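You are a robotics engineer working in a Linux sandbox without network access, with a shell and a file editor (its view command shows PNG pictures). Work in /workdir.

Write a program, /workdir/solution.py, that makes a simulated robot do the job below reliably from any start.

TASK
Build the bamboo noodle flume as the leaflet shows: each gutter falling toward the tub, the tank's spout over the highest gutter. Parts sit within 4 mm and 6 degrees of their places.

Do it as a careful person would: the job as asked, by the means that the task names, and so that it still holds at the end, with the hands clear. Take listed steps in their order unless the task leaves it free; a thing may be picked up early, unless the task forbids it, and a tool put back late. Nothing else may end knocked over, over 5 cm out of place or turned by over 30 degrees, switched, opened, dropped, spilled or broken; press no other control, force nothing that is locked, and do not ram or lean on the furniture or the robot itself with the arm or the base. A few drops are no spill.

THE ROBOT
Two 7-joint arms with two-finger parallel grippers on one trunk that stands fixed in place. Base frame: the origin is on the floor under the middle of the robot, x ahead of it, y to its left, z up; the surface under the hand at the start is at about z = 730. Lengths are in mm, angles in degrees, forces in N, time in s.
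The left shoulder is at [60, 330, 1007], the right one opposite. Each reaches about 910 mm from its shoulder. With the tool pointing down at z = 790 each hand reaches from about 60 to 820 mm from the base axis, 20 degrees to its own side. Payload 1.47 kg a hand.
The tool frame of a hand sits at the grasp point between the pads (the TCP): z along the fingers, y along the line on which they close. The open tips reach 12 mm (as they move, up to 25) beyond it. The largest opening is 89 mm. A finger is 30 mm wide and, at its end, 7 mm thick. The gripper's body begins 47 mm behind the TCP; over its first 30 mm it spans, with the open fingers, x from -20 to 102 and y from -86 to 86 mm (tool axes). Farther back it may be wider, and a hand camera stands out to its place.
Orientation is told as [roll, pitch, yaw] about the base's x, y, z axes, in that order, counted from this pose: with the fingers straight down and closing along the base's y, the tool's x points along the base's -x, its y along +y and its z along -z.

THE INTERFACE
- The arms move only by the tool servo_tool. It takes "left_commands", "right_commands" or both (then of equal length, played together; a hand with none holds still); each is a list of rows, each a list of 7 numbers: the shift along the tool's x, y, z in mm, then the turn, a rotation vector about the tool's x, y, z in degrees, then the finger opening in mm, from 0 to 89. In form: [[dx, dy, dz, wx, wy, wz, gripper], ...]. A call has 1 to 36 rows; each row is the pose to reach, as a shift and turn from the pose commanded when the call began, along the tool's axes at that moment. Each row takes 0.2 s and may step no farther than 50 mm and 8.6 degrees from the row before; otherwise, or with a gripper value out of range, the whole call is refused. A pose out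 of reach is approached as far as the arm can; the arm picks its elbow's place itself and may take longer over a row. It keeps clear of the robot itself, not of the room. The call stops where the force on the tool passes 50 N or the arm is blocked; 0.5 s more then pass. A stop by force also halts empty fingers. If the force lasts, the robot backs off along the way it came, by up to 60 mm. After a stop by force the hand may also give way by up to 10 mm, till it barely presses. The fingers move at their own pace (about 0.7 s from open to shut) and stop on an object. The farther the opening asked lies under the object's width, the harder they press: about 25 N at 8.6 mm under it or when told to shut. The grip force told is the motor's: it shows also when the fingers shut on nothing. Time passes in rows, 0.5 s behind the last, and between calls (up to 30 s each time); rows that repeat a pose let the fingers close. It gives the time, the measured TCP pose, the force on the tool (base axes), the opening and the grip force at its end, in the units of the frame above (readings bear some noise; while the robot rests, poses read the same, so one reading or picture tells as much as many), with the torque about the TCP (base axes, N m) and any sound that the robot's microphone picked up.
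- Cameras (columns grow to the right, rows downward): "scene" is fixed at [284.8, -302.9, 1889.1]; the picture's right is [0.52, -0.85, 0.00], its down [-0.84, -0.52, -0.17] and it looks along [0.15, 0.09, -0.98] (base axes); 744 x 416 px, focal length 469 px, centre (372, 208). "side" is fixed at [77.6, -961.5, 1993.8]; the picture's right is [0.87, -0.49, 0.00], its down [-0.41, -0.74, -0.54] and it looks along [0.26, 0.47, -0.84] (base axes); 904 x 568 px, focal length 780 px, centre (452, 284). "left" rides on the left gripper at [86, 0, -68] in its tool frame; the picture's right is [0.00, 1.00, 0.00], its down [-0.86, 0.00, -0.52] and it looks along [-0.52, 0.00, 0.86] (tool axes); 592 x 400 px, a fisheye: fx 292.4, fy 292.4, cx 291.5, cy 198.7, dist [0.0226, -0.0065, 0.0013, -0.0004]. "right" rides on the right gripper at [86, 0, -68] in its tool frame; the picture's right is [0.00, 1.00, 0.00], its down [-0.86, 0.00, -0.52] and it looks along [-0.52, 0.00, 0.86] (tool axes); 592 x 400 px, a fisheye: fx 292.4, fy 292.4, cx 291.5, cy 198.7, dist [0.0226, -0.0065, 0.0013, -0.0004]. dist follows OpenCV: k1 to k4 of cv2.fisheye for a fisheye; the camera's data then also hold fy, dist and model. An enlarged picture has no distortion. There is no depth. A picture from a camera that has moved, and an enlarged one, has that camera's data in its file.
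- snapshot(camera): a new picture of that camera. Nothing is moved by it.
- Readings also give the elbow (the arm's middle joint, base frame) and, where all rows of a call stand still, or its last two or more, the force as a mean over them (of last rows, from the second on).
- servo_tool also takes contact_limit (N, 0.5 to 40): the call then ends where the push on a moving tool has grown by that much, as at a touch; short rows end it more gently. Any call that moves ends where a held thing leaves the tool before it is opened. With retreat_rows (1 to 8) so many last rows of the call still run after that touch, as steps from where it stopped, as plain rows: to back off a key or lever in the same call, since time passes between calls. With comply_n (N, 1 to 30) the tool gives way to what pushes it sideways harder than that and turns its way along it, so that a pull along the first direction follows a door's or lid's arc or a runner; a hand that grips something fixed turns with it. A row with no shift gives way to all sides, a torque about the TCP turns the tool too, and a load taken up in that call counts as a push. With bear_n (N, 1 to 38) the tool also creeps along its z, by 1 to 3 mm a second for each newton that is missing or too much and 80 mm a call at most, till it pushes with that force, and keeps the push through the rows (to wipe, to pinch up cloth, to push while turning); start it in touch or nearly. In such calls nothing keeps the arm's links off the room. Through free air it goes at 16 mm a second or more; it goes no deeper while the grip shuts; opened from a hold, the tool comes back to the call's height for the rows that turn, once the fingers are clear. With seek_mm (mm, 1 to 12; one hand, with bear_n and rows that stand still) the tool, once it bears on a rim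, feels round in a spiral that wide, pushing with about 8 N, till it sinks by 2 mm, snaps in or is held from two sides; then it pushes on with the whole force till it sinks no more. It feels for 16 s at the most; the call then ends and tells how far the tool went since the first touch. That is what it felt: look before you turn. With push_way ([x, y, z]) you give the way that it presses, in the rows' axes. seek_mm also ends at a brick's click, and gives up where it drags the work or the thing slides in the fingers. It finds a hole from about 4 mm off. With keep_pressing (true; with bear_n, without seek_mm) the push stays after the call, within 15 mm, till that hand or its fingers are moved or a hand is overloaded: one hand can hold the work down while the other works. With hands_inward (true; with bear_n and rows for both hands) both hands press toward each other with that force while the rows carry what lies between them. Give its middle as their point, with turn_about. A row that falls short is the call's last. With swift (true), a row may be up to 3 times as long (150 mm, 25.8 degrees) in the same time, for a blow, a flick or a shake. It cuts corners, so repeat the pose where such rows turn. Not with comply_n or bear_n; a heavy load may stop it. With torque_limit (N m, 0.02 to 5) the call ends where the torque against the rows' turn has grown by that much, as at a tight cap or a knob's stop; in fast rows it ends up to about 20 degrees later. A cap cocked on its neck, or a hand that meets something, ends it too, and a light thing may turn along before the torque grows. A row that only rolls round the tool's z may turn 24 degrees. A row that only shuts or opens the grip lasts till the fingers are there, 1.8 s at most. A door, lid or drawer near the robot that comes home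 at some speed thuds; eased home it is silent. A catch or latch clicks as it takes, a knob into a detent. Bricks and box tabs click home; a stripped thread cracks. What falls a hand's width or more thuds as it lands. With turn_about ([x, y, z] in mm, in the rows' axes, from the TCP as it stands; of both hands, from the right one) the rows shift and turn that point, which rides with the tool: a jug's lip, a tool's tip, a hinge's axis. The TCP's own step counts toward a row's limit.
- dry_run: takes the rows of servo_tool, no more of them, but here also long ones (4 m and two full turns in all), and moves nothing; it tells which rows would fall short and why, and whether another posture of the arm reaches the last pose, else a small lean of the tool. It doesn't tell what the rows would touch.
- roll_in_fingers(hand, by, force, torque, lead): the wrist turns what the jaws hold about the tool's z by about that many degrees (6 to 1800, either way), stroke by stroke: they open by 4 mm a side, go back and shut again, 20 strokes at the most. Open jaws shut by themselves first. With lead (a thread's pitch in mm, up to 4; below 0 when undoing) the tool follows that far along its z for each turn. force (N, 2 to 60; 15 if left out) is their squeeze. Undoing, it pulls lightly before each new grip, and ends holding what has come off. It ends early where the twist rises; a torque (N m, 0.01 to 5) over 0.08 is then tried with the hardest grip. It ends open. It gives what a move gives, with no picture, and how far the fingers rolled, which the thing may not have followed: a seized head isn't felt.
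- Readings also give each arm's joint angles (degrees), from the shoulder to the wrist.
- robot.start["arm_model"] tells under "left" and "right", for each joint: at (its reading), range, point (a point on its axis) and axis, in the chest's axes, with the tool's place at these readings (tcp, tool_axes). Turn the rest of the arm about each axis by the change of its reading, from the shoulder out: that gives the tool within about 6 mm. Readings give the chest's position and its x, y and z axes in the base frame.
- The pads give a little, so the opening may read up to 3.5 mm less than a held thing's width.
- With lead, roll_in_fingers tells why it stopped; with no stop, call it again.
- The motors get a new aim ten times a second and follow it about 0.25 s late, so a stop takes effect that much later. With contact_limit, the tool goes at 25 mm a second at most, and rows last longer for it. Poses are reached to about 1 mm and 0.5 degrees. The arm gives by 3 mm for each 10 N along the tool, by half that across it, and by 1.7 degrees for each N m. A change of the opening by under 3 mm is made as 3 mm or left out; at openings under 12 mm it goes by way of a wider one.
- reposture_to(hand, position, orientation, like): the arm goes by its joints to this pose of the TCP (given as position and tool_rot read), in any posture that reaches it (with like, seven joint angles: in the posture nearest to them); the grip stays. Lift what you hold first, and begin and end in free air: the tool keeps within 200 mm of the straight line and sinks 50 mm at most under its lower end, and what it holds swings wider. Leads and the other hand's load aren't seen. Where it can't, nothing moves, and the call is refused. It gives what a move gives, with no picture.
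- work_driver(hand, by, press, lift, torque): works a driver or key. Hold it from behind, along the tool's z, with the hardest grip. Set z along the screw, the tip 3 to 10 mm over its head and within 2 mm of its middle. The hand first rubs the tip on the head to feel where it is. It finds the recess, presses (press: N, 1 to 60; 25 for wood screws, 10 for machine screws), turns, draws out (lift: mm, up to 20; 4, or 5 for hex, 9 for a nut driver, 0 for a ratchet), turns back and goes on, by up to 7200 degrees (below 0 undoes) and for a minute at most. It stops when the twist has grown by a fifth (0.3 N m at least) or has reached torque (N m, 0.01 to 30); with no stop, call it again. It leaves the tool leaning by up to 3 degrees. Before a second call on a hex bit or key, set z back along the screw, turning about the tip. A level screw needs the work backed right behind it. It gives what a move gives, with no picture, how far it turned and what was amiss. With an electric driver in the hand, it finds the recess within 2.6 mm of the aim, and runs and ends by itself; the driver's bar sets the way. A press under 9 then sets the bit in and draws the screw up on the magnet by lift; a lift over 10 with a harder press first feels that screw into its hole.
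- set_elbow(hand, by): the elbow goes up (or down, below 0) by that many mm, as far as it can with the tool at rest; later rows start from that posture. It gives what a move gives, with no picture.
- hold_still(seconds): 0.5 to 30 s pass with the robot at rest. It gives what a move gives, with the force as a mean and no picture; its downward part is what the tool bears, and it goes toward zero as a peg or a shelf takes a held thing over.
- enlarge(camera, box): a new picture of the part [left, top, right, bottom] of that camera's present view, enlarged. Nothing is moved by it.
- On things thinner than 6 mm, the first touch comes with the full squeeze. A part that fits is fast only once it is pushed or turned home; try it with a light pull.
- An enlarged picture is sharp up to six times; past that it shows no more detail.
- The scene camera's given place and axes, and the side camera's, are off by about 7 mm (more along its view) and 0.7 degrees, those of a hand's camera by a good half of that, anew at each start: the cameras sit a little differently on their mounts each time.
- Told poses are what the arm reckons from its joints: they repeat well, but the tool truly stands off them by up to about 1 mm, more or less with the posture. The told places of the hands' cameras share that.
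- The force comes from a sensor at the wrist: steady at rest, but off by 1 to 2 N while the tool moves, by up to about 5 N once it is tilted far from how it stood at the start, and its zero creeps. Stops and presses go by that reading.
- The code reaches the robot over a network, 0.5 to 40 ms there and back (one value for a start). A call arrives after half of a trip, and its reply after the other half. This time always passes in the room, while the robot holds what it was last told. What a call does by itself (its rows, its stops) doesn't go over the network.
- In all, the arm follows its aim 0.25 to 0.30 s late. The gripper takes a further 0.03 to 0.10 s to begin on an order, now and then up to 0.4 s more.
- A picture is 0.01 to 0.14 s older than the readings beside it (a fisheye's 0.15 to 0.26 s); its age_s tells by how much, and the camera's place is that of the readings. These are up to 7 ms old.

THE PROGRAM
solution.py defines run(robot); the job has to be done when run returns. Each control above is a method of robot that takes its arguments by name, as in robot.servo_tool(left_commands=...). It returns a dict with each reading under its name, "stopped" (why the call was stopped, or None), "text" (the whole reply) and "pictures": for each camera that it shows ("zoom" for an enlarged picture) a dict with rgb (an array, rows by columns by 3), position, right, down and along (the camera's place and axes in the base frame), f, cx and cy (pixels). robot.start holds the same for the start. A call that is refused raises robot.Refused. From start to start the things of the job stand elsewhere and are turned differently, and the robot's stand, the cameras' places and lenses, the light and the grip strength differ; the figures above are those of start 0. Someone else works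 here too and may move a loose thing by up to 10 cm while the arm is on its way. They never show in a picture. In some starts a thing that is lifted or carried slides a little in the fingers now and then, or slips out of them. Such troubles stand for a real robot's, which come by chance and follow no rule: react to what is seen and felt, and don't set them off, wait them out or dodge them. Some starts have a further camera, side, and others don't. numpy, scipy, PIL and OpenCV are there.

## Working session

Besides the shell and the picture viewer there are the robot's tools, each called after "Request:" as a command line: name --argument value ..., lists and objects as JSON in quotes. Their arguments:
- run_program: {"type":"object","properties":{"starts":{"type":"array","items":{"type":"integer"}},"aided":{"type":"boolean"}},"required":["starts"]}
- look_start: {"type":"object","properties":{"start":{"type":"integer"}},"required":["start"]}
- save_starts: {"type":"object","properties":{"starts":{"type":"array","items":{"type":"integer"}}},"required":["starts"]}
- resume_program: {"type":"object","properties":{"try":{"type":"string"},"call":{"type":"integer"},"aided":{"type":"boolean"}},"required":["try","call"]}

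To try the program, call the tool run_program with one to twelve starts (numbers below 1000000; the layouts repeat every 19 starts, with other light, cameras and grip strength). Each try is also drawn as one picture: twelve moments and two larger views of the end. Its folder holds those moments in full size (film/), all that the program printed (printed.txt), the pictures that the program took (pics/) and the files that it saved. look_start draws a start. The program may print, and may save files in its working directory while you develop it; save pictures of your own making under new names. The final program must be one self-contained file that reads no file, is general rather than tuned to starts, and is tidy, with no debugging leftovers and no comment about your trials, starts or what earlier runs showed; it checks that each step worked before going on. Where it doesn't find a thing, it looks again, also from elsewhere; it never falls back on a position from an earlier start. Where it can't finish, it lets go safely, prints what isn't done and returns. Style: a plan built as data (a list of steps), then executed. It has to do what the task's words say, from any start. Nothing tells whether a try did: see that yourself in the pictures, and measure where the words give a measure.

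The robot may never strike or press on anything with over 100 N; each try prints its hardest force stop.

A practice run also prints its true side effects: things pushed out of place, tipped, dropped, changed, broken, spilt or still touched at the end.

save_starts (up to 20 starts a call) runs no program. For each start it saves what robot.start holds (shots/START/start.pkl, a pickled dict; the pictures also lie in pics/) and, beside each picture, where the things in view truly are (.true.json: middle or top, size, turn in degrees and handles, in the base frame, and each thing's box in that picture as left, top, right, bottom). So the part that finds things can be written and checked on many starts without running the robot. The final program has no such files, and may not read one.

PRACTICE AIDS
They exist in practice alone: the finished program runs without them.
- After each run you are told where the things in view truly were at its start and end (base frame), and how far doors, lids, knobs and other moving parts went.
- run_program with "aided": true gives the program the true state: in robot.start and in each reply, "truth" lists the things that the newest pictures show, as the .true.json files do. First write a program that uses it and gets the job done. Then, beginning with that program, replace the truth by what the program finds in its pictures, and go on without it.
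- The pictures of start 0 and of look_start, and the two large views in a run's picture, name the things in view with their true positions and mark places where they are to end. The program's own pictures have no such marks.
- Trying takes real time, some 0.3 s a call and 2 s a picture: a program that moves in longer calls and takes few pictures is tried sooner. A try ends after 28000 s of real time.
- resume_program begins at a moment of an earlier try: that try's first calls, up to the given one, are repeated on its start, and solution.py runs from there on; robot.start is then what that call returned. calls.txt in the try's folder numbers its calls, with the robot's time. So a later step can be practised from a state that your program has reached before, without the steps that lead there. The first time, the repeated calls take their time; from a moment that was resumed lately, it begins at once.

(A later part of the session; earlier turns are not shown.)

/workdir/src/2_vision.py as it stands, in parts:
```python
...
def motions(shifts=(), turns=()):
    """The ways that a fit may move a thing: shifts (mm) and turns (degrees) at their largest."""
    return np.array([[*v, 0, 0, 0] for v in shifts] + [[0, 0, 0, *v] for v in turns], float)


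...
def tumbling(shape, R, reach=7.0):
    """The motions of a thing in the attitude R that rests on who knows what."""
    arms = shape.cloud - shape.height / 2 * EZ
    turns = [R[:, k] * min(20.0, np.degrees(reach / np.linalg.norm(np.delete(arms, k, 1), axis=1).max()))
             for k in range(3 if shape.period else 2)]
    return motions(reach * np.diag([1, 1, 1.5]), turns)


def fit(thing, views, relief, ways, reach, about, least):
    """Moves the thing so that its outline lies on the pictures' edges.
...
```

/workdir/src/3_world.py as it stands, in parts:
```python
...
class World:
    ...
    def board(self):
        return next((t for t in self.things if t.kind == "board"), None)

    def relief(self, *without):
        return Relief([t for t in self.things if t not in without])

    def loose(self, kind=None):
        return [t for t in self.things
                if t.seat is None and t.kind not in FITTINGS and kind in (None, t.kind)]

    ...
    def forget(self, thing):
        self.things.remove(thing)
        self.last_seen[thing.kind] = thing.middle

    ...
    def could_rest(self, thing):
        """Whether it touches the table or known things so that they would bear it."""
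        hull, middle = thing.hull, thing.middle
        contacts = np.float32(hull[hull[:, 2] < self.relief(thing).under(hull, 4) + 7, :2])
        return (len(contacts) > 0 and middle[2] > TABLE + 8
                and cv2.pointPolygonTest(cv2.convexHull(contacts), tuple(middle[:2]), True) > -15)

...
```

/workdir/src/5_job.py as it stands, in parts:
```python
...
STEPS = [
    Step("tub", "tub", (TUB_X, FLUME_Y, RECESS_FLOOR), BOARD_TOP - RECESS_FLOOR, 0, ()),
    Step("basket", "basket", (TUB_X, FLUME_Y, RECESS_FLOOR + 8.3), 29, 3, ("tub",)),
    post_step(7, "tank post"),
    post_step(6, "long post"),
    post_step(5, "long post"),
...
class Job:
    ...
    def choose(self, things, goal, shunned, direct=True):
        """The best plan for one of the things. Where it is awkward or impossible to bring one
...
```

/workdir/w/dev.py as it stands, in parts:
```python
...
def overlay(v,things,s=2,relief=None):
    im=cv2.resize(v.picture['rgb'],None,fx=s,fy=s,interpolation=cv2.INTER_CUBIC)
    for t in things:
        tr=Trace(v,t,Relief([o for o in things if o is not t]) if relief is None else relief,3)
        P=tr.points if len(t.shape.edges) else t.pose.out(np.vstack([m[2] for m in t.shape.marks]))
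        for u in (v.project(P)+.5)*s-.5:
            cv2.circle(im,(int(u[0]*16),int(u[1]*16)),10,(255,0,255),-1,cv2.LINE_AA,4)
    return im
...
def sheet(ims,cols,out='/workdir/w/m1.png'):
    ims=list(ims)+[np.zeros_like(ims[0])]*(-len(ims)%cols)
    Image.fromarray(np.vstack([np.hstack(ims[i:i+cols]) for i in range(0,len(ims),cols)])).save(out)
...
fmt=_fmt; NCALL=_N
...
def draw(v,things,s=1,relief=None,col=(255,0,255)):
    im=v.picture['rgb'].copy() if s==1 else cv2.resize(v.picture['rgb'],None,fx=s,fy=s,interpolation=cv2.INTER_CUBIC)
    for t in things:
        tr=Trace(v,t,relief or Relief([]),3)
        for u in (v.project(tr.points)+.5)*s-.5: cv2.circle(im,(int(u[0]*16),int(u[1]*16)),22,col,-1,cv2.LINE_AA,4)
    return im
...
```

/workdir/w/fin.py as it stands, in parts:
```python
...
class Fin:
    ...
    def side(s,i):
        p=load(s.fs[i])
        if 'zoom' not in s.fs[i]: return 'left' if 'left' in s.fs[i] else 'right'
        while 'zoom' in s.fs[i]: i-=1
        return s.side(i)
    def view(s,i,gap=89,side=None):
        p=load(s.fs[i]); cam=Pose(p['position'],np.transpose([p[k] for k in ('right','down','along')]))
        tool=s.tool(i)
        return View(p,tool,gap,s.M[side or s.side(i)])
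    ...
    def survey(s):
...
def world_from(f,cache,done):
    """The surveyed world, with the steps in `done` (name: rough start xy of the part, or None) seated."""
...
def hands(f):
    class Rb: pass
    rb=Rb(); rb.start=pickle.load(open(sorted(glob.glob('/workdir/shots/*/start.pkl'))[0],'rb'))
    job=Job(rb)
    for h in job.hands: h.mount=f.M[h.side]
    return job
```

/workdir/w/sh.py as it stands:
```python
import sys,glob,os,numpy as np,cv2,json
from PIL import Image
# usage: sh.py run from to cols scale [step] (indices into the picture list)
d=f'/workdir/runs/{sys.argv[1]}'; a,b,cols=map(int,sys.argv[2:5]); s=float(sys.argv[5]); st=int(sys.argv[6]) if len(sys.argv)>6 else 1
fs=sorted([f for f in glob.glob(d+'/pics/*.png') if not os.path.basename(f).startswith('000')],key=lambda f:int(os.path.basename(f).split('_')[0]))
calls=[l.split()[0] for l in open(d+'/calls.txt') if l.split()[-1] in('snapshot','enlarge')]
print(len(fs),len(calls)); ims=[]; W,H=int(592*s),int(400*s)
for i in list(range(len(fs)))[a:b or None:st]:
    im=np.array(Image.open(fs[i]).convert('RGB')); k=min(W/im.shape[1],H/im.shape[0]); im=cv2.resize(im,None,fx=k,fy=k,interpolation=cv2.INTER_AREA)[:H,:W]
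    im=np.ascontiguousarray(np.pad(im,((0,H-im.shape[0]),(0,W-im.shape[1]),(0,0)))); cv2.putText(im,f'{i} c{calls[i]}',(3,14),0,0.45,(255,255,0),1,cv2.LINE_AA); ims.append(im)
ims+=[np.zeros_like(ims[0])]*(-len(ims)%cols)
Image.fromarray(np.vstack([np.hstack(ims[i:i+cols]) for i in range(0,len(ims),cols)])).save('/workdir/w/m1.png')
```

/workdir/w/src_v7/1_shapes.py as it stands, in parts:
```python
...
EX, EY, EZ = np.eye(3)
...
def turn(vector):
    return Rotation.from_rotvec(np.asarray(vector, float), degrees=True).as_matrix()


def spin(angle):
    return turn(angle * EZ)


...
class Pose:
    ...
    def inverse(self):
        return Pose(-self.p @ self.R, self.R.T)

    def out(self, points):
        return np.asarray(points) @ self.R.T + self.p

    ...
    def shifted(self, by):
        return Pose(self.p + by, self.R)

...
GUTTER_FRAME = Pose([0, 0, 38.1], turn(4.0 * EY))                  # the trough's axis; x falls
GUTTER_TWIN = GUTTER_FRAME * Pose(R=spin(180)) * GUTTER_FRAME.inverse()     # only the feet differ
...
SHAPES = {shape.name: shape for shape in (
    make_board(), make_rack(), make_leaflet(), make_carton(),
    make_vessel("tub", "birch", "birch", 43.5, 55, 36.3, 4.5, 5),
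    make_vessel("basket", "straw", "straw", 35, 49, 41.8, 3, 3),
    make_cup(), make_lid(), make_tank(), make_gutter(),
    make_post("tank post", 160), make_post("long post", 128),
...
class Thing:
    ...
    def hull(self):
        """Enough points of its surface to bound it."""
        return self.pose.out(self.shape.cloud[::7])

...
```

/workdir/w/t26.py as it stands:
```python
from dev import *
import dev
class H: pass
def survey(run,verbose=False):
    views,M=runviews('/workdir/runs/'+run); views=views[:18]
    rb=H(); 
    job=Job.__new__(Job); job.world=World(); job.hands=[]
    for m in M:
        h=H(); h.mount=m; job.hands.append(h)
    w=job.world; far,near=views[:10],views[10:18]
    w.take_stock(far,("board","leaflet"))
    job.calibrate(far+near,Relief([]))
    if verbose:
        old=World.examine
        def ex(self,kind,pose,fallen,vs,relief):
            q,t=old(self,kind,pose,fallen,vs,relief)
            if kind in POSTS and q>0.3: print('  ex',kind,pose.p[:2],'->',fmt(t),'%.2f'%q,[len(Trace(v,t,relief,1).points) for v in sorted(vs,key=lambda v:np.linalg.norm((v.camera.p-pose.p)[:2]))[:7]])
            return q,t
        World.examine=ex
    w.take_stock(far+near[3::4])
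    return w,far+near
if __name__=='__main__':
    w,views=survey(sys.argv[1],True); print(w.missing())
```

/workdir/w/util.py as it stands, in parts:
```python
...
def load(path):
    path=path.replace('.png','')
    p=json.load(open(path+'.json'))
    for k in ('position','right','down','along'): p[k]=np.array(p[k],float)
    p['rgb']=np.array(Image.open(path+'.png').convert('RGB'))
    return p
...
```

View /workdir/w/m1.png

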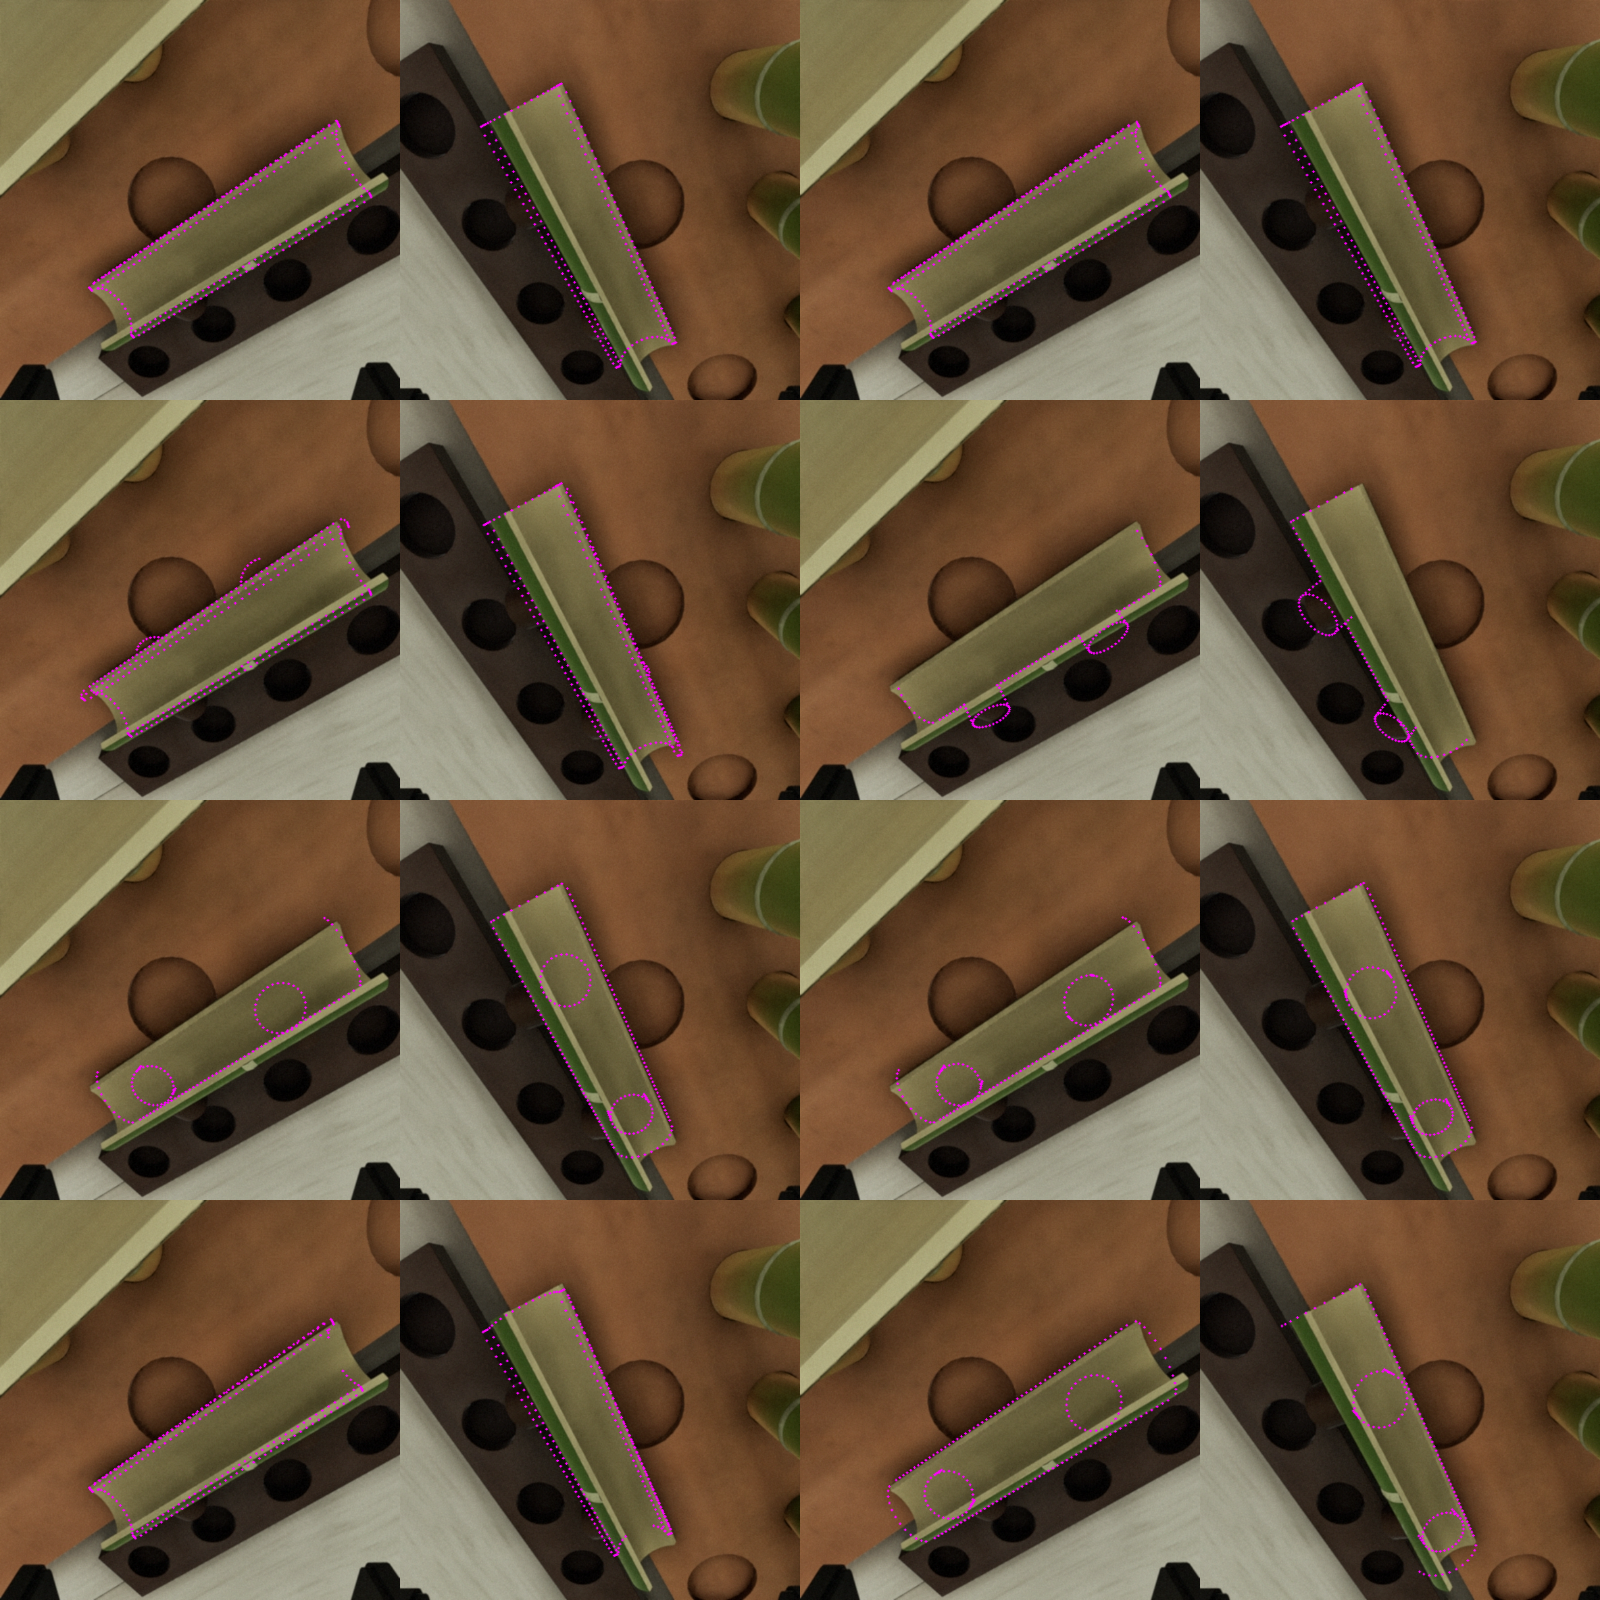

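```bash
cd /workdir && cat > w/t32.py <<'E'
from fin import *
f=Fin('027_start102'); w=world_from(f,'/tmp/w102.pkl',[s.name for s in STEPS[:11]])
w.forget(w.loose('gutter')[0])
sc=[f.view(i) for i in (146,147)]
def roll(t): return np.degrees(np.arctan2(t.pose.R[2,1],t.pose.R[2,2]))
p0=Pose([556.8,-219.2,720.1],spin(-92.5)); shape=SHAPES['gutter']; rel=w.relief()
res=[]; t0=time.time()
for tw in (Pose(),GUTTER_TWIN):
  for dz in (0,10,20):
    for a in range(0,360,20):
        p=(p0*tw*GUTTER_FRAME*Pose(R=turn(a*EX))*GUTTER_FRAME.inverse()).shifted(dz*EZ)
        t=Thing('gutter',p); q,e=fit(t,sc,rel,tumbling(shape,p.R),8,None,14); res.append((e,q,dz,a,t))
print(time.time()-t0)
res.sort(key=lambda r:-r[0]); ims=[]
for e,q,dz,a,t in res[:14]:
    print('%.0f %.2f'%(e,q),dz,a,fmt(t),fmt(t.middle),fmt(t.pose.out(GUTTER_FRAME.p)),'roll %.0f'%roll(t),w.could_rest(t), t.hull[:,2].min())
for r in res[:4]: ims.append(np.hstack([cv2.resize(draw(v,[r[-1]]),(400,400)) for v in sc]))
sheet(ims,2)
pickle.dump((res[0][-1].pose.p,res[0][-1].pose.R),open('/tmp/g102.pkl','wb'))
E
python3 w/t32.py
```

```text
3.241194248199463
764 0.69 0 300 <gutter [538.8 -217.7 736.9] y-90.7 t42> [553.2 -217.6 752.9] [564.3 -217.6 765.2] roll -42 True 728.4117030366377
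715 0.67 10 340 <gutter [568.6 -211.9 727.1] y88.0 t12> [564.3 -213.5 748.2] [561.0 -214.7 764.4] roll -11 True 721.3213778337445
683 0.65 10 20 <gutter [568.6 -217.0 727.2] y-93.7 t12> [564.3 -215.6 748.3] [561.1 -214.5 764.5] roll 12 True 722.6673209482107
643 0.65 0 340 <gutter [559.6 -213.8 719.3] y87.2 t5> [559.7 -215.7 740.7] [559.8 -217.2 757.2] roll 0 True 714.7035789945742
639 0.66 0 340 <gutter [551.2 -219.1 729.7] y-91.3 t21> [559.0 -218.2 749.7] [564.9 -217.4 765.2] roll -21 True 723.3044137794449
617 0.67 0 20 <gutter [545.7 -213.3 722.7] y85.6 t25> [554.4 -215.5 742.3] [561.1 -217.1 757.4] roll 24 True 714.6790287678116
600 0.77 0 40 <gutter [542.8 -213.3 723.2] y85.6 t29> [553.0 -215.3 742.0] [560.8 -216.9 756.6] roll 28 True 714.7947882421776
565 0.71 0 320 <gutter [541.2 -223.9 722.8] y-90.9 t30> [551.9 -223.3 741.5] [560.1 -222.8 755.8] roll -30 True 715.2303272729675
559 0.61 10 40 <gutter [541.7 -211.9 737.5] y84.7 t38> [554.3 -215.6 754.5] [564.0 -218.4 767.7] roll 37 True 724.4688715803065
559 0.64 0 0 <gutter [557.2 -214.1 720.4] y87.0 t6> [558.7 -215.9 741.8] [559.9 -217.3 758.2] roll 4 True 715.8706153399447
559 0.62 10 20 <gutter [543.7 -211.3 729.5] y84.7 t31> [554.1 -215.1 748.0] [562.0 -218.0 762.3] roll 30 True 717.3877242192187
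557 0.74 0 60 <gutter [537.0 -212.5 722.7] y84.8 t36> [549.5 -214.9 740.1] [559.1 -216.7 753.5] roll 36 True 712.7403179431409
553 0.62 0 20 <gutter [558.7 -224.7 718.9] y-92.8 t3> [559.1 -223.8 740.4] [559.5 -223.0 756.9] roll -1 True 716.4226840665565
547 0.64 10 0 <gutter [556.8 -219.2 720.2] y-92.5 t5> [558.5 -218.1 741.6] [559.8 -217.2 758.1] roll -4 True 716.8496218169986
```

View /workdir/w/m1.png

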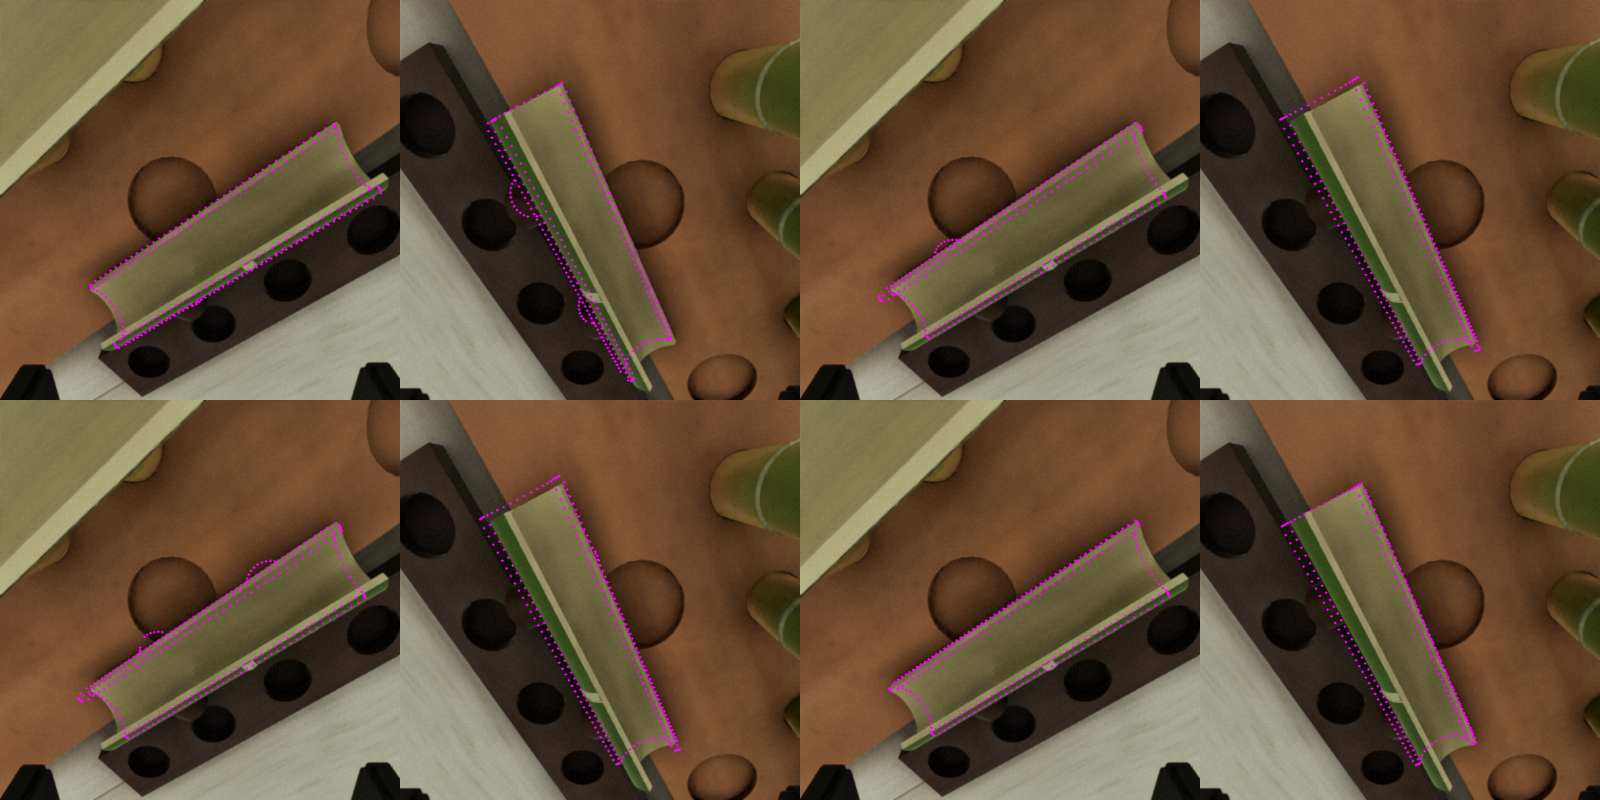

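```bash
cd /workdir && cat > w/t33.py <<'E'
from fin import *
f=Fin('027_start102'); w=world_from(f,'/tmp/w102.pkl',[s.name for s in STEPS[:11]])
w.forget(w.loose('gutter')[0])
sc=[f.view(i) for i in (146,147)]
def roll(t): return np.degrees(np.arctan2(t.pose.R[2,1],t.pose.R[2,2]))
shape=SHAPES['gutter']; rel=w.relief()
res=[]; t0=time.time()
for tw in (Pose(),GUTTER_TWIN):
  for pitch in (-4,0,4):
    for a in range(-30,-90,-10):
        R=spin(-89)@turn(pitch*EY)@turn(a*EX); p=Pose(np.array([552,-223,762])-R[:,2]*21.5,R)*tw
        t=Thing('gutter',p); q,e=fit(t,sc,rel,tumbling(shape,p.R),8,None,14); res.append((e,q,pitch,a,t))
print(time.time()-t0)
res.sort(key=lambda r:-r[0]); ims=[]
for e,q,dz,a,t in res[:14]:
    print('%.0f %.2f'%(e,q),dz,a,fmt(t),fmt(t.middle),fmt(t.pose.out(GUTTER_FRAME.p)),'roll %.0f'%roll(t),w.could_rest(t), t.hull[:,2].min())
for r in res[:4]: ims.append(np.hstack([cv2.resize(draw(v,[r[-1]]),(400,400)) for v in sc]))
sheet(ims,2)
pickle.dump((res[0][-1].pose.p,res[0][-1].pose.R),open('/tmp/g102.pkl','wb'))
E
python3 w/t33.py
```

```text
1.09098482131958
1690 0.95 0 -60 <gutter [537.5 -218.8 753.9] y-89.4 t58> [555.7 -218.3 765.4] [569.7 -217.9 774.2] roll -58 True 742.8843894197034
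1690 0.95 -4 -50 <gutter [537.5 -218.8 753.9] y-89.4 t58> [555.7 -218.3 765.4] [569.7 -217.9 774.2] roll -58 True 742.8792830751001
1688 0.95 -4 -70 <gutter [537.5 -218.8 753.9] y-89.4 t58> [555.7 -218.3 765.4] [569.7 -217.9 774.2] roll -58 True 742.8704062706263
1686 0.95 0 -50 <gutter [537.5 -218.8 753.9] y-89.4 t58> [555.7 -218.3 765.4] [569.7 -217.9 774.2] roll -58 True 742.876878748878
1680 0.95 0 -70 <gutter [537.5 -218.8 753.9] y-89.4 t58> [555.7 -218.3 765.4] [569.7 -217.9 774.2] roll -58 True 742.8890741232792
1537 0.90 -4 -60 <gutter [537.7 -213.4 754.0] y83.8 t58> [555.8 -216.0 765.4] [569.7 -217.9 774.2] roll 58 True 741.8984104336613
1531 0.90 0 -60 <gutter [537.7 -213.4 754.0] y83.8 t58> [555.8 -216.0 765.4] [569.7 -217.9 774.2] roll 58 True 741.8995517728017
1528 0.90 0 -70 <gutter [537.7 -213.4 754.1] y83.8 t58> [555.8 -216.0 765.5] [569.7 -217.9 774.2] roll 58 True 741.9251367581669
1471 0.88 4 -70 <gutter [537.4 -219.4 753.9] y-89.6 t58> [555.6 -219.2 765.4] [569.7 -218.9 774.2] roll -58 True 743.3747386164821
1334 0.83 4 -50 <gutter [537.6 -220.3 755.1] y-89.6 t58> [555.8 -220.0 766.5] [569.9 -219.8 775.2] roll -58 True 744.4719954831706
1281 0.82 4 -60 <gutter [537.8 -214.9 755.1] y83.6 t58> [555.9 -217.6 766.4] [569.9 -219.7 775.1] roll 58 True 742.4862650885091
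1251 0.81 -4 -70 <gutter [537.8 -215.5 755.3] y83.7 t58> [555.9 -218.1 766.6] [569.9 -220.1 775.3] roll 58 True 742.8361308873049
1239 0.81 -4 -50 <gutter [537.6 -217.2 754.9] y83.7 t58> [555.8 -219.7 766.2] [569.7 -221.7 774.9] roll 58 True 742.5329312389031
1225 0.80 4 -60 <gutter [537.4 -223.0 754.8] y-89.5 t58> [555.6 -222.6 766.2] [569.7 -222.3 774.9] roll -58 True 744.0032115617657
```

View /workdir/w/m1.png

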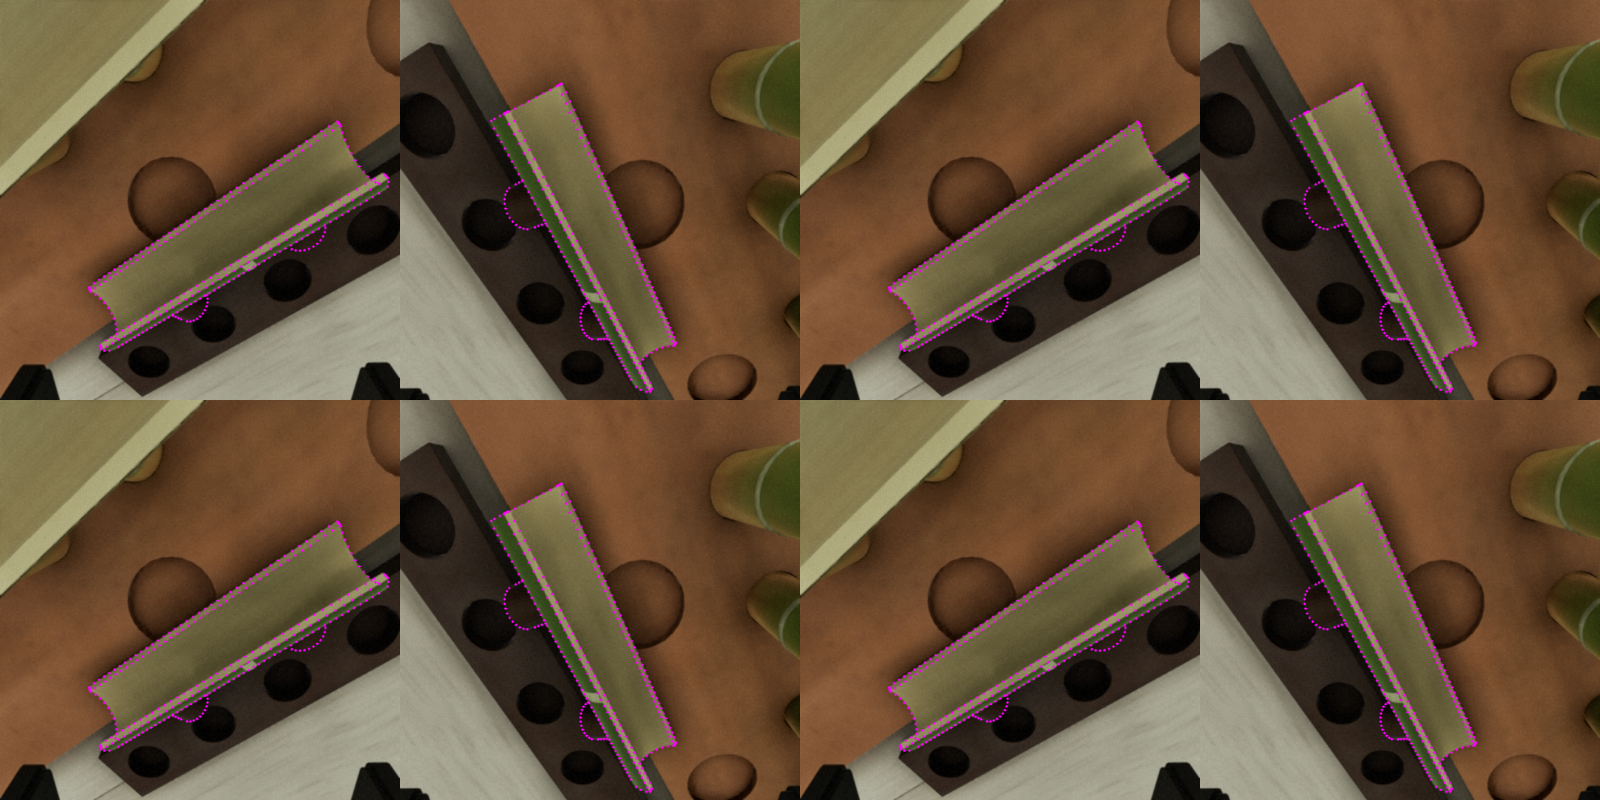

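```bash
cd /workdir && cat > w/t34.py <<'E'
from fin import *
f=Fin('027_start102'); w=world_from(f,'/tmp/w102.pkl',[s.name for s in STEPS[:11]])
g=w.loose('gutter')[0]; g.pose=Pose(*pickle.load(open('/tmp/g102.pkl','rb')))
job=hands(f); job.world=w
st=STEPS[11]; goal=w.board.pose*Pose(st.seat)
t0=time.time(); p=job.choose([g],goal,[]); print(time.time()-t0)
if p: print(p.cost,p.hand.side,p.grip,fmt(g.pose*p.grasp),fmt(Thing('gutter',p.goal)),p.direct)
E
python3 w/t34.py; grep -n "scrutin" src/5_job.py; grep -h " scrutin" runs/*/log.txt | head -5;  grep -h " scrutin" runs/*/log.txt | wc -l
```

```text
0.9358351230621338
142:    def scrutinize(self, thing):
153:            note("scrutiny", seen, quality)  # DEV
168:            elif thing.kind not in FITTINGS and not self.scrutinize(thing):
204:        if not self.scrutinize(thing):
 194 scrutiny <basket [530.7 -566.5 771.2] y63.0 t36> 0.99
 194 scrutiny <basket [530.7 -566.5 771.2] y63.0 t36> 0.99
 377 scrutiny <medium post [526.0 -248.2 749.9] y165.0 t0> 0.98
 377 scrutiny <medium post [526.0 -248.2 749.8] y165.0 t0> 0.99
 452 scrutiny <medium post [551.4 -346.1 752.6] y148.3 t69> 1.00
610
```

```bash
cd /workdir && for d in runs/*/; do n=$(grep -c -E "gutter (slipped|was dropped)" $d/printed.txt 2>/dev/null); [ "${n:-0}" -gt 0 ] && echo "$d $n $(tail -1 $d/printed.txt | cut -c1-80)"; done; echo; grep -H "scrutiny <gutter" runs/*/log.txt | awk 'NR%2==0' | sed 's/runs\///; s/\/log.txt//' | cut -c1-120; ls runs | wc -l
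```

```text
runs/014_start11/ 3 Not done: basket, post 2, post 1, lowest gutter, middle gutter, highest gutter, 
runs/014_start13/ 1 The flume is built.
runs/014_start14/ 2 Not done: highest gutter, tank, lid, first cup, second cup
runs/014_start16/ 1 Not done: post 5, highest gutter
runs/014_start17/ 1 
runs/015_start35/ 1 Not done: highest gutter, tank, lid
runs/017_start57/ 2 The flume is built.
runs/017_start60/ 1 The flume is built.
runs/027_start100/ 2 The flume is built.
runs/027_start102/ 1 Not done: highest gutter, tank, lid, first cup

014_start11: 753 scrutiny <gutter [423.5 -253.6 753.1] y169.9 t3> 0.97
014_start11:1351 scrutiny <gutter [356.7 -70.3 741.5] y-101.7 t76> 0.89
014_start11:1896 scrutiny <gutter [524.9 -58.6 773.7] y-23.4 t104> 0.67
014_start11:1928 scrutiny <gutter [535.8 -106.6 772.8] y-11.9 t21> 0.98
014_start14: 889 scrutiny <gutter [526.0 -114.2 762.3] y-84.9 t75> 0.53
014_start14: 903 scrutiny <gutter [531.8 -112.1 764.3] y-85.9 t73> 0.54
014_start14:1028 scrutiny <gutter [458.1 -235.0 743.1] y-84.7 t16> 0.55
014_start14:1036 scrutiny <gutter [526.0 -114.7 761.9] y-85.0 t75> 0.55
014_start14:1050 scrutiny <gutter [457.4 -230.0 745.0] y94.4 t23> 0.55
014_start14:1058 scrutiny <gutter [525.5 -115.7 761.0] y-85.4 t74> 0.57
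014_start17: 658 scrutiny <gutter [534.8 -338.3 763.3] y-85.0 t79> 0.83
015_start29: 982 scrutiny <gutter [633.9 -210.6 767.4] y-93.1 t108> 0.64
015_start29:1372 scrutiny <gutter [632.3 -211.5 742.8] y-92.8 t76> 0.99
015_start29:1389 scrutiny <gutter [634.3 -198.2 746.5] y-92.9 t76> 0.72
015_start29:1407 scrutiny <gutter [635.8 -187.4 747.5] y-92.9 t76> 0.68
015_start29:1448 scrutiny <gutter [623.8 -474.0 771.7] y174.8 t89> 0.93
015_start29:1476 scrutiny <gutter [567.8 -281.5 802.4] y-66.6 t53> 0.99
015_start32:1201 scrutiny <gutter [730.2 -74.7 856.2] y-99.6 t13> 0.98
015_start33: 480 scrutiny <gutter [356.3 -26.3 730.2] y-97.1 t0> 1.00
015_start33:1316 scrutiny <gutter [702.4 90.5 811.3] y3.4 t167> 0.97
015_start33:1433 scrutiny <gutter [682.4 88.4 787.8] y1.7 t172> 0.97
015_start33:1782 scrutiny <gutter [680.1 86.3 788.9] y13.6 t174> 0.94
015_start33:1799 scrutiny <gutter [680.0 86.4 788.5] y13.7 t174> 0.96
015_start35:1023 scrutiny <gutter [601.1 -10.6 860.5] y-107.2 t12> 0.29
015_start35:1069 scrutiny <gutter [1083.2 134.1 742.5] y-97.6 t65> 0.32
015_start35:1122 scrutiny <gutter [752.2 -120.4 741.7] y-85.8 t74> 0.89
015_start35:1132 scrutiny <gutter [745.1 -121.7 757.0] y-83.5 t125> 0.40
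015_start35:1142 scrutiny <gutter [711.9 -122.2 770.7] y94.8 t143> 0.43
015_start35:1152 scrutiny <gutter [717.3 -112.4 768.1] y86.8 t153> 0.22
015_start35:1181 scrutiny <gutter [621.1 -6.3 762.0] y29.8 t76> 0.92
015_start35:1544 scrutiny <gutter [616.6 -65.2 764.2] y-9.2 t16> 0.99
015_start35:1943 scrutiny <gutter [567.7 -147.9 741.6] y93.7 t6> 0.08
015_start35:1953 scrutiny <gutter [752.5 -120.7 741.9] y-86.0 t74> 0.93
015_start35:1971 scrutiny <gutter [752.7 -120.5 741.5] y-85.8 t74> 0.89
015_start35:1989 scrutiny <gutter [752.6 -120.3 741.0] y-85.8 t74> 0.87
015_start36: 427 scrutiny <gutter [294.4 21.8 731.0] y91.5 t0> 0.98
015_start36: 970 scrutiny <gutter [541.5 -80.3 854.9] y-74.7 t10> 0.97
015_start37: 459 scrutiny <gutter [316.3 -496.2 729.8] y-84.5 t0> 0.96
015_start37: 946 scrutiny <gutter [570.4 19.4 854.9] y-100.4 t10> 1.00
015_start37:1570 scrutiny <gutter [582.9 22.0 853.7] y-94.0 t15> 1.00
016_start52:1702 scrutiny <gutter [597.6 -69.9 808.0] y-87.1 t20> 0.23
016_start52:1720 scrutiny <gutter [731.1 -111.3 775.7] y-112.1 t99> 0.53
016_start52:1728 scrutiny <gutter [686.4 -94.9 762.7] y-104.3 t107> 0.67
017_start52: 549 scrutiny <gutter [401.2 -142.8 730.0] y-104.4 t0> 0.99
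017_start57: 272 scrutiny <gutter [289.7 -9.8 730.3] y-76.4 t0> 0.99
017_start57: 529 scrutiny <gutter [312.7 -37.1 730.9] y-76.7 t1> 0.99
017_start57: 602 scrutiny <gutter [561.9 -223.9 823.3] y90.1 t8> 0.94
017_start57: 710 scrutiny <gutter [561.3 -235.2 822.9] y-90.0 t8> 0.99
017_start57: 823 scrutiny <gutter [561.7 -235.0 822.9] y-90.3 t8> 0.99
017_start57: 934 scrutiny <gutter [560.9 -235.3 822.7] y-90.0 t8> 1.00
017_start60: 768 scrutiny <gutter [435.2 -469.7 745.6] y-88.0 t46> 0.98
020_start71: 520 scrutiny <gutter [383.1 -262.8 730.5] y-91.1 t1> 0.96
022_start76: 504 scrutiny <gutter [559.6 -374.6 790.6] y-90.2 t8> 1.00
022_start77: 616 scrutiny <gutter [661.1 -326.0 790.7] y-90.1 t8> 1.00
022_start78: 575 scrutiny <gutter [661.8 -322.4 790.9] y-90.1 t8> 1.00
022_start79: 583 scrutiny <gutter [333.9 -25.8 730.2] y-90.4 t0> 1.00
022_start80: 657 scrutiny <gutter [710.5 -274.7 791.7] y-89.9 t8> 0.96
026_start95: 457 scrutiny <gutter [366.6 -537.3 729.2] y90.8 t1> 0.89
107
```

```bash
cd /workdir && diff w/src_v6_push/5_job.py src/5_job.py | head -150; grep -h -o -E "the [a-z ]+ slipped out" runs/02[0-9]*/printed.txt | sort | uniq -c; ls -d runs/02[0-9]* | wc -l
```

```text
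29c29
<     Step("basket", "basket", (TUB_X, FLUME_Y, RECESS_FLOOR + 7.3), 30, 4, ("tub",)),
---
>     Step("basket", "basket", (TUB_X, FLUME_Y, RECESS_FLOOR + 8.3), 29, 3, ("tub",)),
108c108
<         a, b = [calibrate(hand.mount, [view for view in views if view.mount is hand.mount], board.pose, relief)
---
>         a, b = [calibrate(hand.mount, [v for v in views if v.mount is hand.mount], board.pose, relief)
148,149c148,149
<         for fallen in (thing.tilt > 15, False):
<             starts = [pose for pose in shape.lookalikes(thing.pose, fallen)
---
>         for any_way in (thing.tilt > 15 or thing.kind == "tank", False):
>             starts = [pose for pose in shape.lookalikes(thing.pose, any_way)
220c220,221
<         quality, seen = best_fit(thing.kind, starts, [hand.look(thing.hull)], self.world.relief(thing), ways, 7)
---
>         views = [hand.look(thing.hull)]
>         quality, seen = best_fit(thing.kind, starts, views, self.world.relief(thing), ways, 7)
250a252,253
>         if share_in_sight(thing, views[0], relief) < 0.55:
>             return
270c273,274
<         """Fits a part near its seat in an enlarged view; returns the quality and the fitted part."""
---
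>         """Fits a part near its seat in an enlarged view; returns the quality and the fitted part.
>         A view of the tank counts only if it shows the spout, whichever way that points."""
276c280,285
<         quality, seen = best_fit(thing.kind, starts, [hand.look(thing.hull)], self.world.relief(thing), ways)
---
>         if thing.kind == "tank":
>             starts += [goal * Pose(R=spin(angle)) for angle in range(8, 360, 8)]
>         view, relief = hand.look(thing.hull), self.world.relief(thing)
>         quality, seen = best_fit(thing.kind, starts, [view], relief, ways)
>         if thing.kind == "tank" and not shows_spin(seen, view, relief):
>             quality = 0.0
303,304c312
<         straight to the goal, the plan may end on the table, where it can be gripped anew. One that
<         lies where it can't be gripped is pushed."""
---
>         straight to the goal, the plan may end on the table, where it can be gripped anew."""
309,311d316
<         if not plans:
<             plans = [push for thing in things if thing.tilt > 45
<                      for push in plan_pushes(self.hands, thing, self.world.relief(thing))]
438,439c443,446
<                 if step:
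<                     self.set_down(hand, goal.shifted(-step.drop * EZ), step.entry, step.drop, True)
---
>                 if step:                            # a part that is dropped lands nearer the hand
>                     to_hand = unit(((goal * hand.held.inverse()).p - goal.p) * [1, 1, 0])
>                     aim = goal.shifted(-step.drop * (EZ + 0.4 * to_hand))
>                     self.set_down(hand, aim, step.entry, step.drop, True)
457,466d463
<     def push(self, plan):
<         """Pushes a part along with the shut fingers, till the way ends or something resists."""
<         hand, thing = self.use(plan.hand), plan.thing
<         hand.opening = 0.0
<         hand.travel(plan.start.shifted(30 * EZ), self.world.relief(), careful=True)
<         hand.settle(plan.start, np.zeros(3))
<         hand.feel(plan.shift, 6, 5)
<         thing.pose = thing.pose.shifted((hand.tool.p - plan.start.p) * [1, 1, 0])
<         hand.rise(40)
< 
471,477c468,479
<         there now). Parts that lie on the board are in the way and come first."""
<         strays = self.world.strays()
<         for stray in strays:
<             own = next(s for s in STEPS if s.kind == stray.kind and s.name not in self.done)
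<             if self.tries[own.name] < MOST_TRIES:
<                 yield [stray], own, own is step and len(strays) == 1
<         yield self.world.loose(step.kind), step, True
---
>         there now). Parts that lie on the board are in the way and come first; those that stand
>         close to the wanted ones come last."""
>         def aside(things):
>             for thing in things:
>                 own = next(s for s in STEPS if s.kind == thing.kind and s.name not in self.done)
>                 if self.tries[own.name] < MOST_TRIES:
>                     yield [thing], own, own is step and strays == [thing]
> 
>         strays, wanted = self.world.strays(), self.world.loose(step.kind)
>         yield from aside(strays)
>         yield wanted, step, True
>         yield from aside(self.world.neighbours(wanted))
504c506
<         thing = plan.thing
---
>         thing, tool = plan.thing, plan.thing.pose * plan.grasp
507,512d508
<         if isinstance(plan, Push):
<             note("PUSH", step.name, plan.hand.side, plan.cost, plan.start, plan.shift, thing)  # DEV
<             self.push(plan)
<             self.relocate(thing)
<             return
<         tool = thing.pose * plan.grasp
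      1 the basket slipped out
      3 the cup slipped out
      3 the gutter slipped out
      1 the lid slipped out
      2 the long post slipped out
      3 the medium post slipped out
      3 the short post slipped out
      2 the tank post slipped out
      1 the tank slipped out
46
```

```bash
cd /workdir && python3 w/sh.py 027_start103 100 280 12 0.26 2
```

```text
350 350
```

View /workdir/w/m1.png

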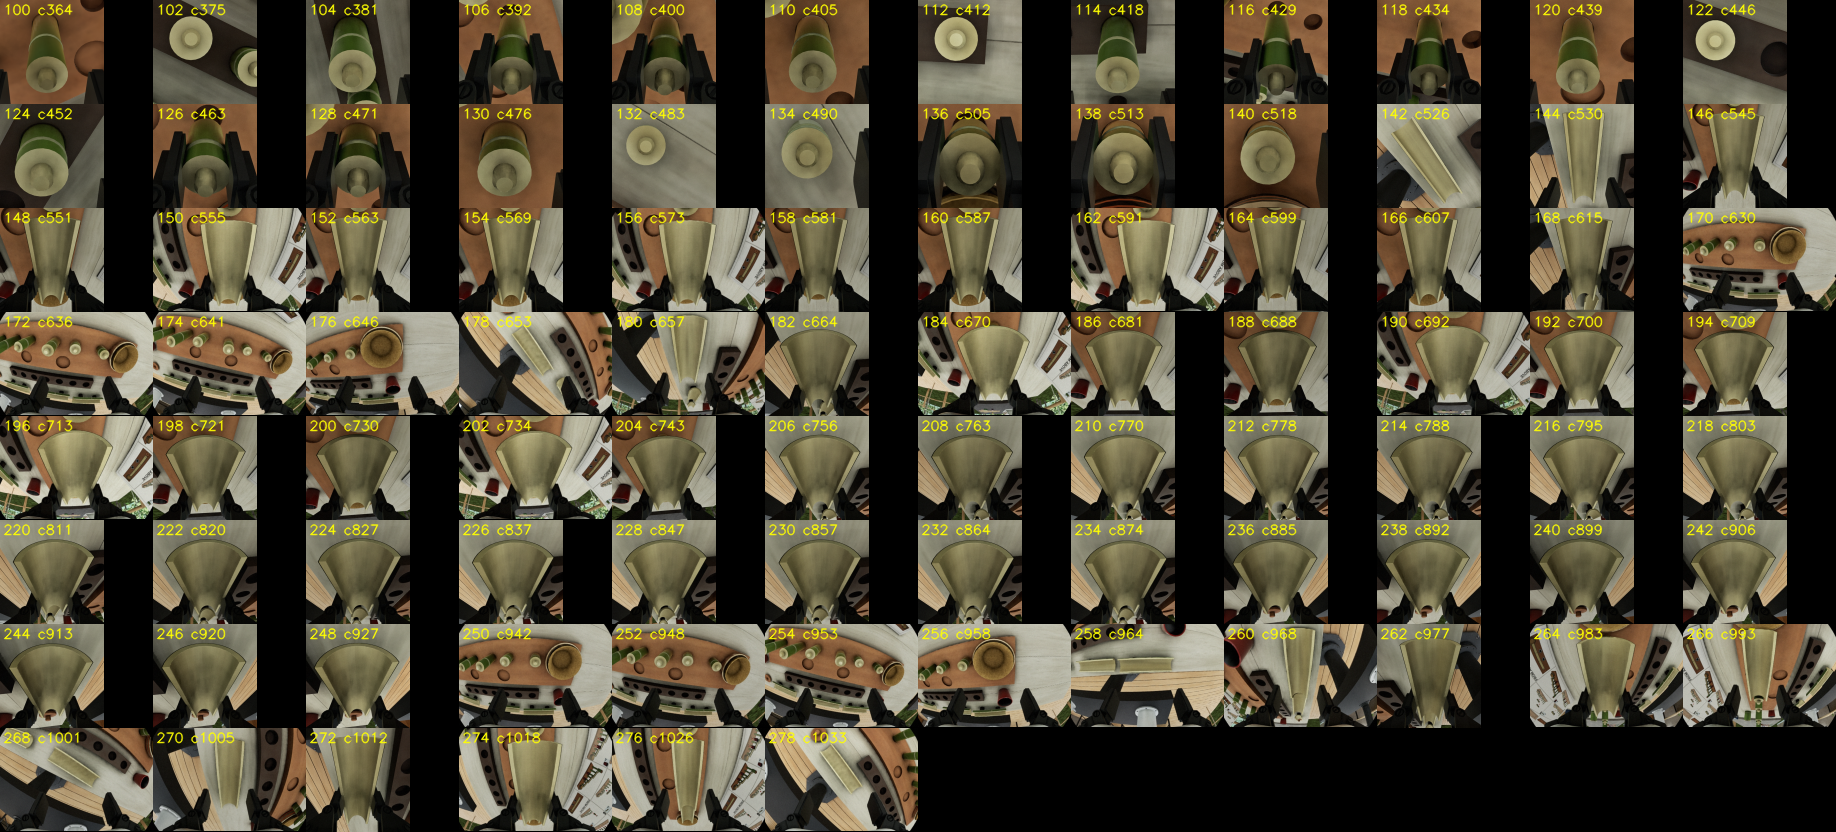

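```bash
cd /workdir && cat > w/t35.py <<'E'
from fin import *
f=Fin('027_start103'); w=f.survey()
print(f.M)
pickle.dump((f.M,[(t.kind,t.pose.p,t.pose.R) for t in w.things],w.footholds),open('/tmp/w103.pkl','wb'))
ims=[]
for i in range(18):
    v=f.view(i); t=Thing('board',w.board.pose); q=fit(t,[v],w.relief(w.board),motions([3*EX,3*EY,2*EZ],[.5*EZ]),6,None,14)
    print(i,f.side(i),'%.2f'%q[0],t.pose.p-w.board.pose.p)
    if i>=10: ims.append(overlay(v,[w.board],1))
sheet(ims,3)
E
python3 w/t35.py
```

```text
   0 found <board [587.0 -149.5 730.0] y-89.9 t0>
   0 found <leaflet [786.0 -160.0 730.0] y-4.0 t0>
   0 mounts [-2.9 -2.7 0.3 -0.3 0.3 -0.1] [0.4 3.9 0.8 0.2 -0.2 0.1] <board [586.1 -148.8 730.0] y-89.9 t0> [3.7 -0.7 0.0] -0.01
   0 found <rack [446.9 -134.9 730.0] y90.6 t0>
   0 found <carton [911.0 389.7 730.0] y97.9 t0>
   0 found <tub [812.7 -523.4 730.0] y0.0 t0>
   0 found <basket [397.6 -582.5 730.0] y0.0 t0>
   0 found <cup [512.7 211.0 730.0] y0.0 t0>
   0 found <cup [452.0 -414.5 730.0] y0.0 t0>
   0 found <lid [381.9 221.2 730.0] y0.0 t0>
   0 found <tank [702.0 271.0 730.0] y85.5 t0>
   0 found <gutter [344.2 -343.4 730.0] y-93.3 t0>
   0 found <gutter [356.4 -163.3 730.0] y-95.8 t0>
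   0 found <gutter [353.6 50.6 730.0] y-93.9 t0>
   0 found <short post [728.6 67.6 730.0] y0.0 t0>
   0 found <medium post [449.5 -302.1 737.0] y0.0 t0>
   0 found <short post [450.7 -191.2 737.0] y0.0 t0>
   0 found <medium post [445.8 -134.3 737.0] y0.0 t0>
   0 found <long post [448.4 -246.1 737.0] y0.0 t0>
   0 found <tank post [442.0 32.7 737.0] y0.0 t0>
   0 found <long post [444.5 -77.8 737.0] y0.0 t0>
   0 mounts [-2.9 -2.7 0.3 -0.3 0.3 -0.1] [0.4 3.9 0.8 0.2 -0.2 0.1] <board [586.1 -148.8 730.0] y-89.9 t0> [3.7 -0.7 0.0] -0.01
{'left': array([-2.88, -2.66,  0.28, -0.29,  0.32, -0.11]), 'right': array([ 0.42,  3.95,  0.8 ,  0.16, -0.17,  0.06])}
0 left 1.00 [ 1.48 -1.33  0.25]
1 left 1.00 [ 1.83 -0.18 -0.33]
2 left 1.00 [2.   0.09 0.48]
3 left 1.00 [ 1.81 -0.33  1.27]
4 right 1.00 [-2.33  1.92 -0.16]
5 right 1.00 [-3.85  0.68  0.82]
6 right 1.00 [-2.28  1.06 -0.38]
7 right 1.00 [-1.65  0.42 -0.65]
8 right 1.00 [-1.97 -0.41  0.29]
9 right 1.00 [-2.46 -0.83 -0.42]
10 right 1.00 [-1.56  0.45 -0.71]
11 right 1.00 [-1.7   0.2   0.31]
12 right 1.00 [-1.63  0.49 -0.44]
13 right 1.00 [-2.32  1.37 -0.46]
14 left 1.00 [ 1.55 -0.4   0.23]
15 left 1.00 [ 1.72 -0.33  0.18]
16 left 1.00 [ 1.75 -0.72 -0.15]
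17 left 1.00 [ 2.23 -0.2   0.1 ]
```

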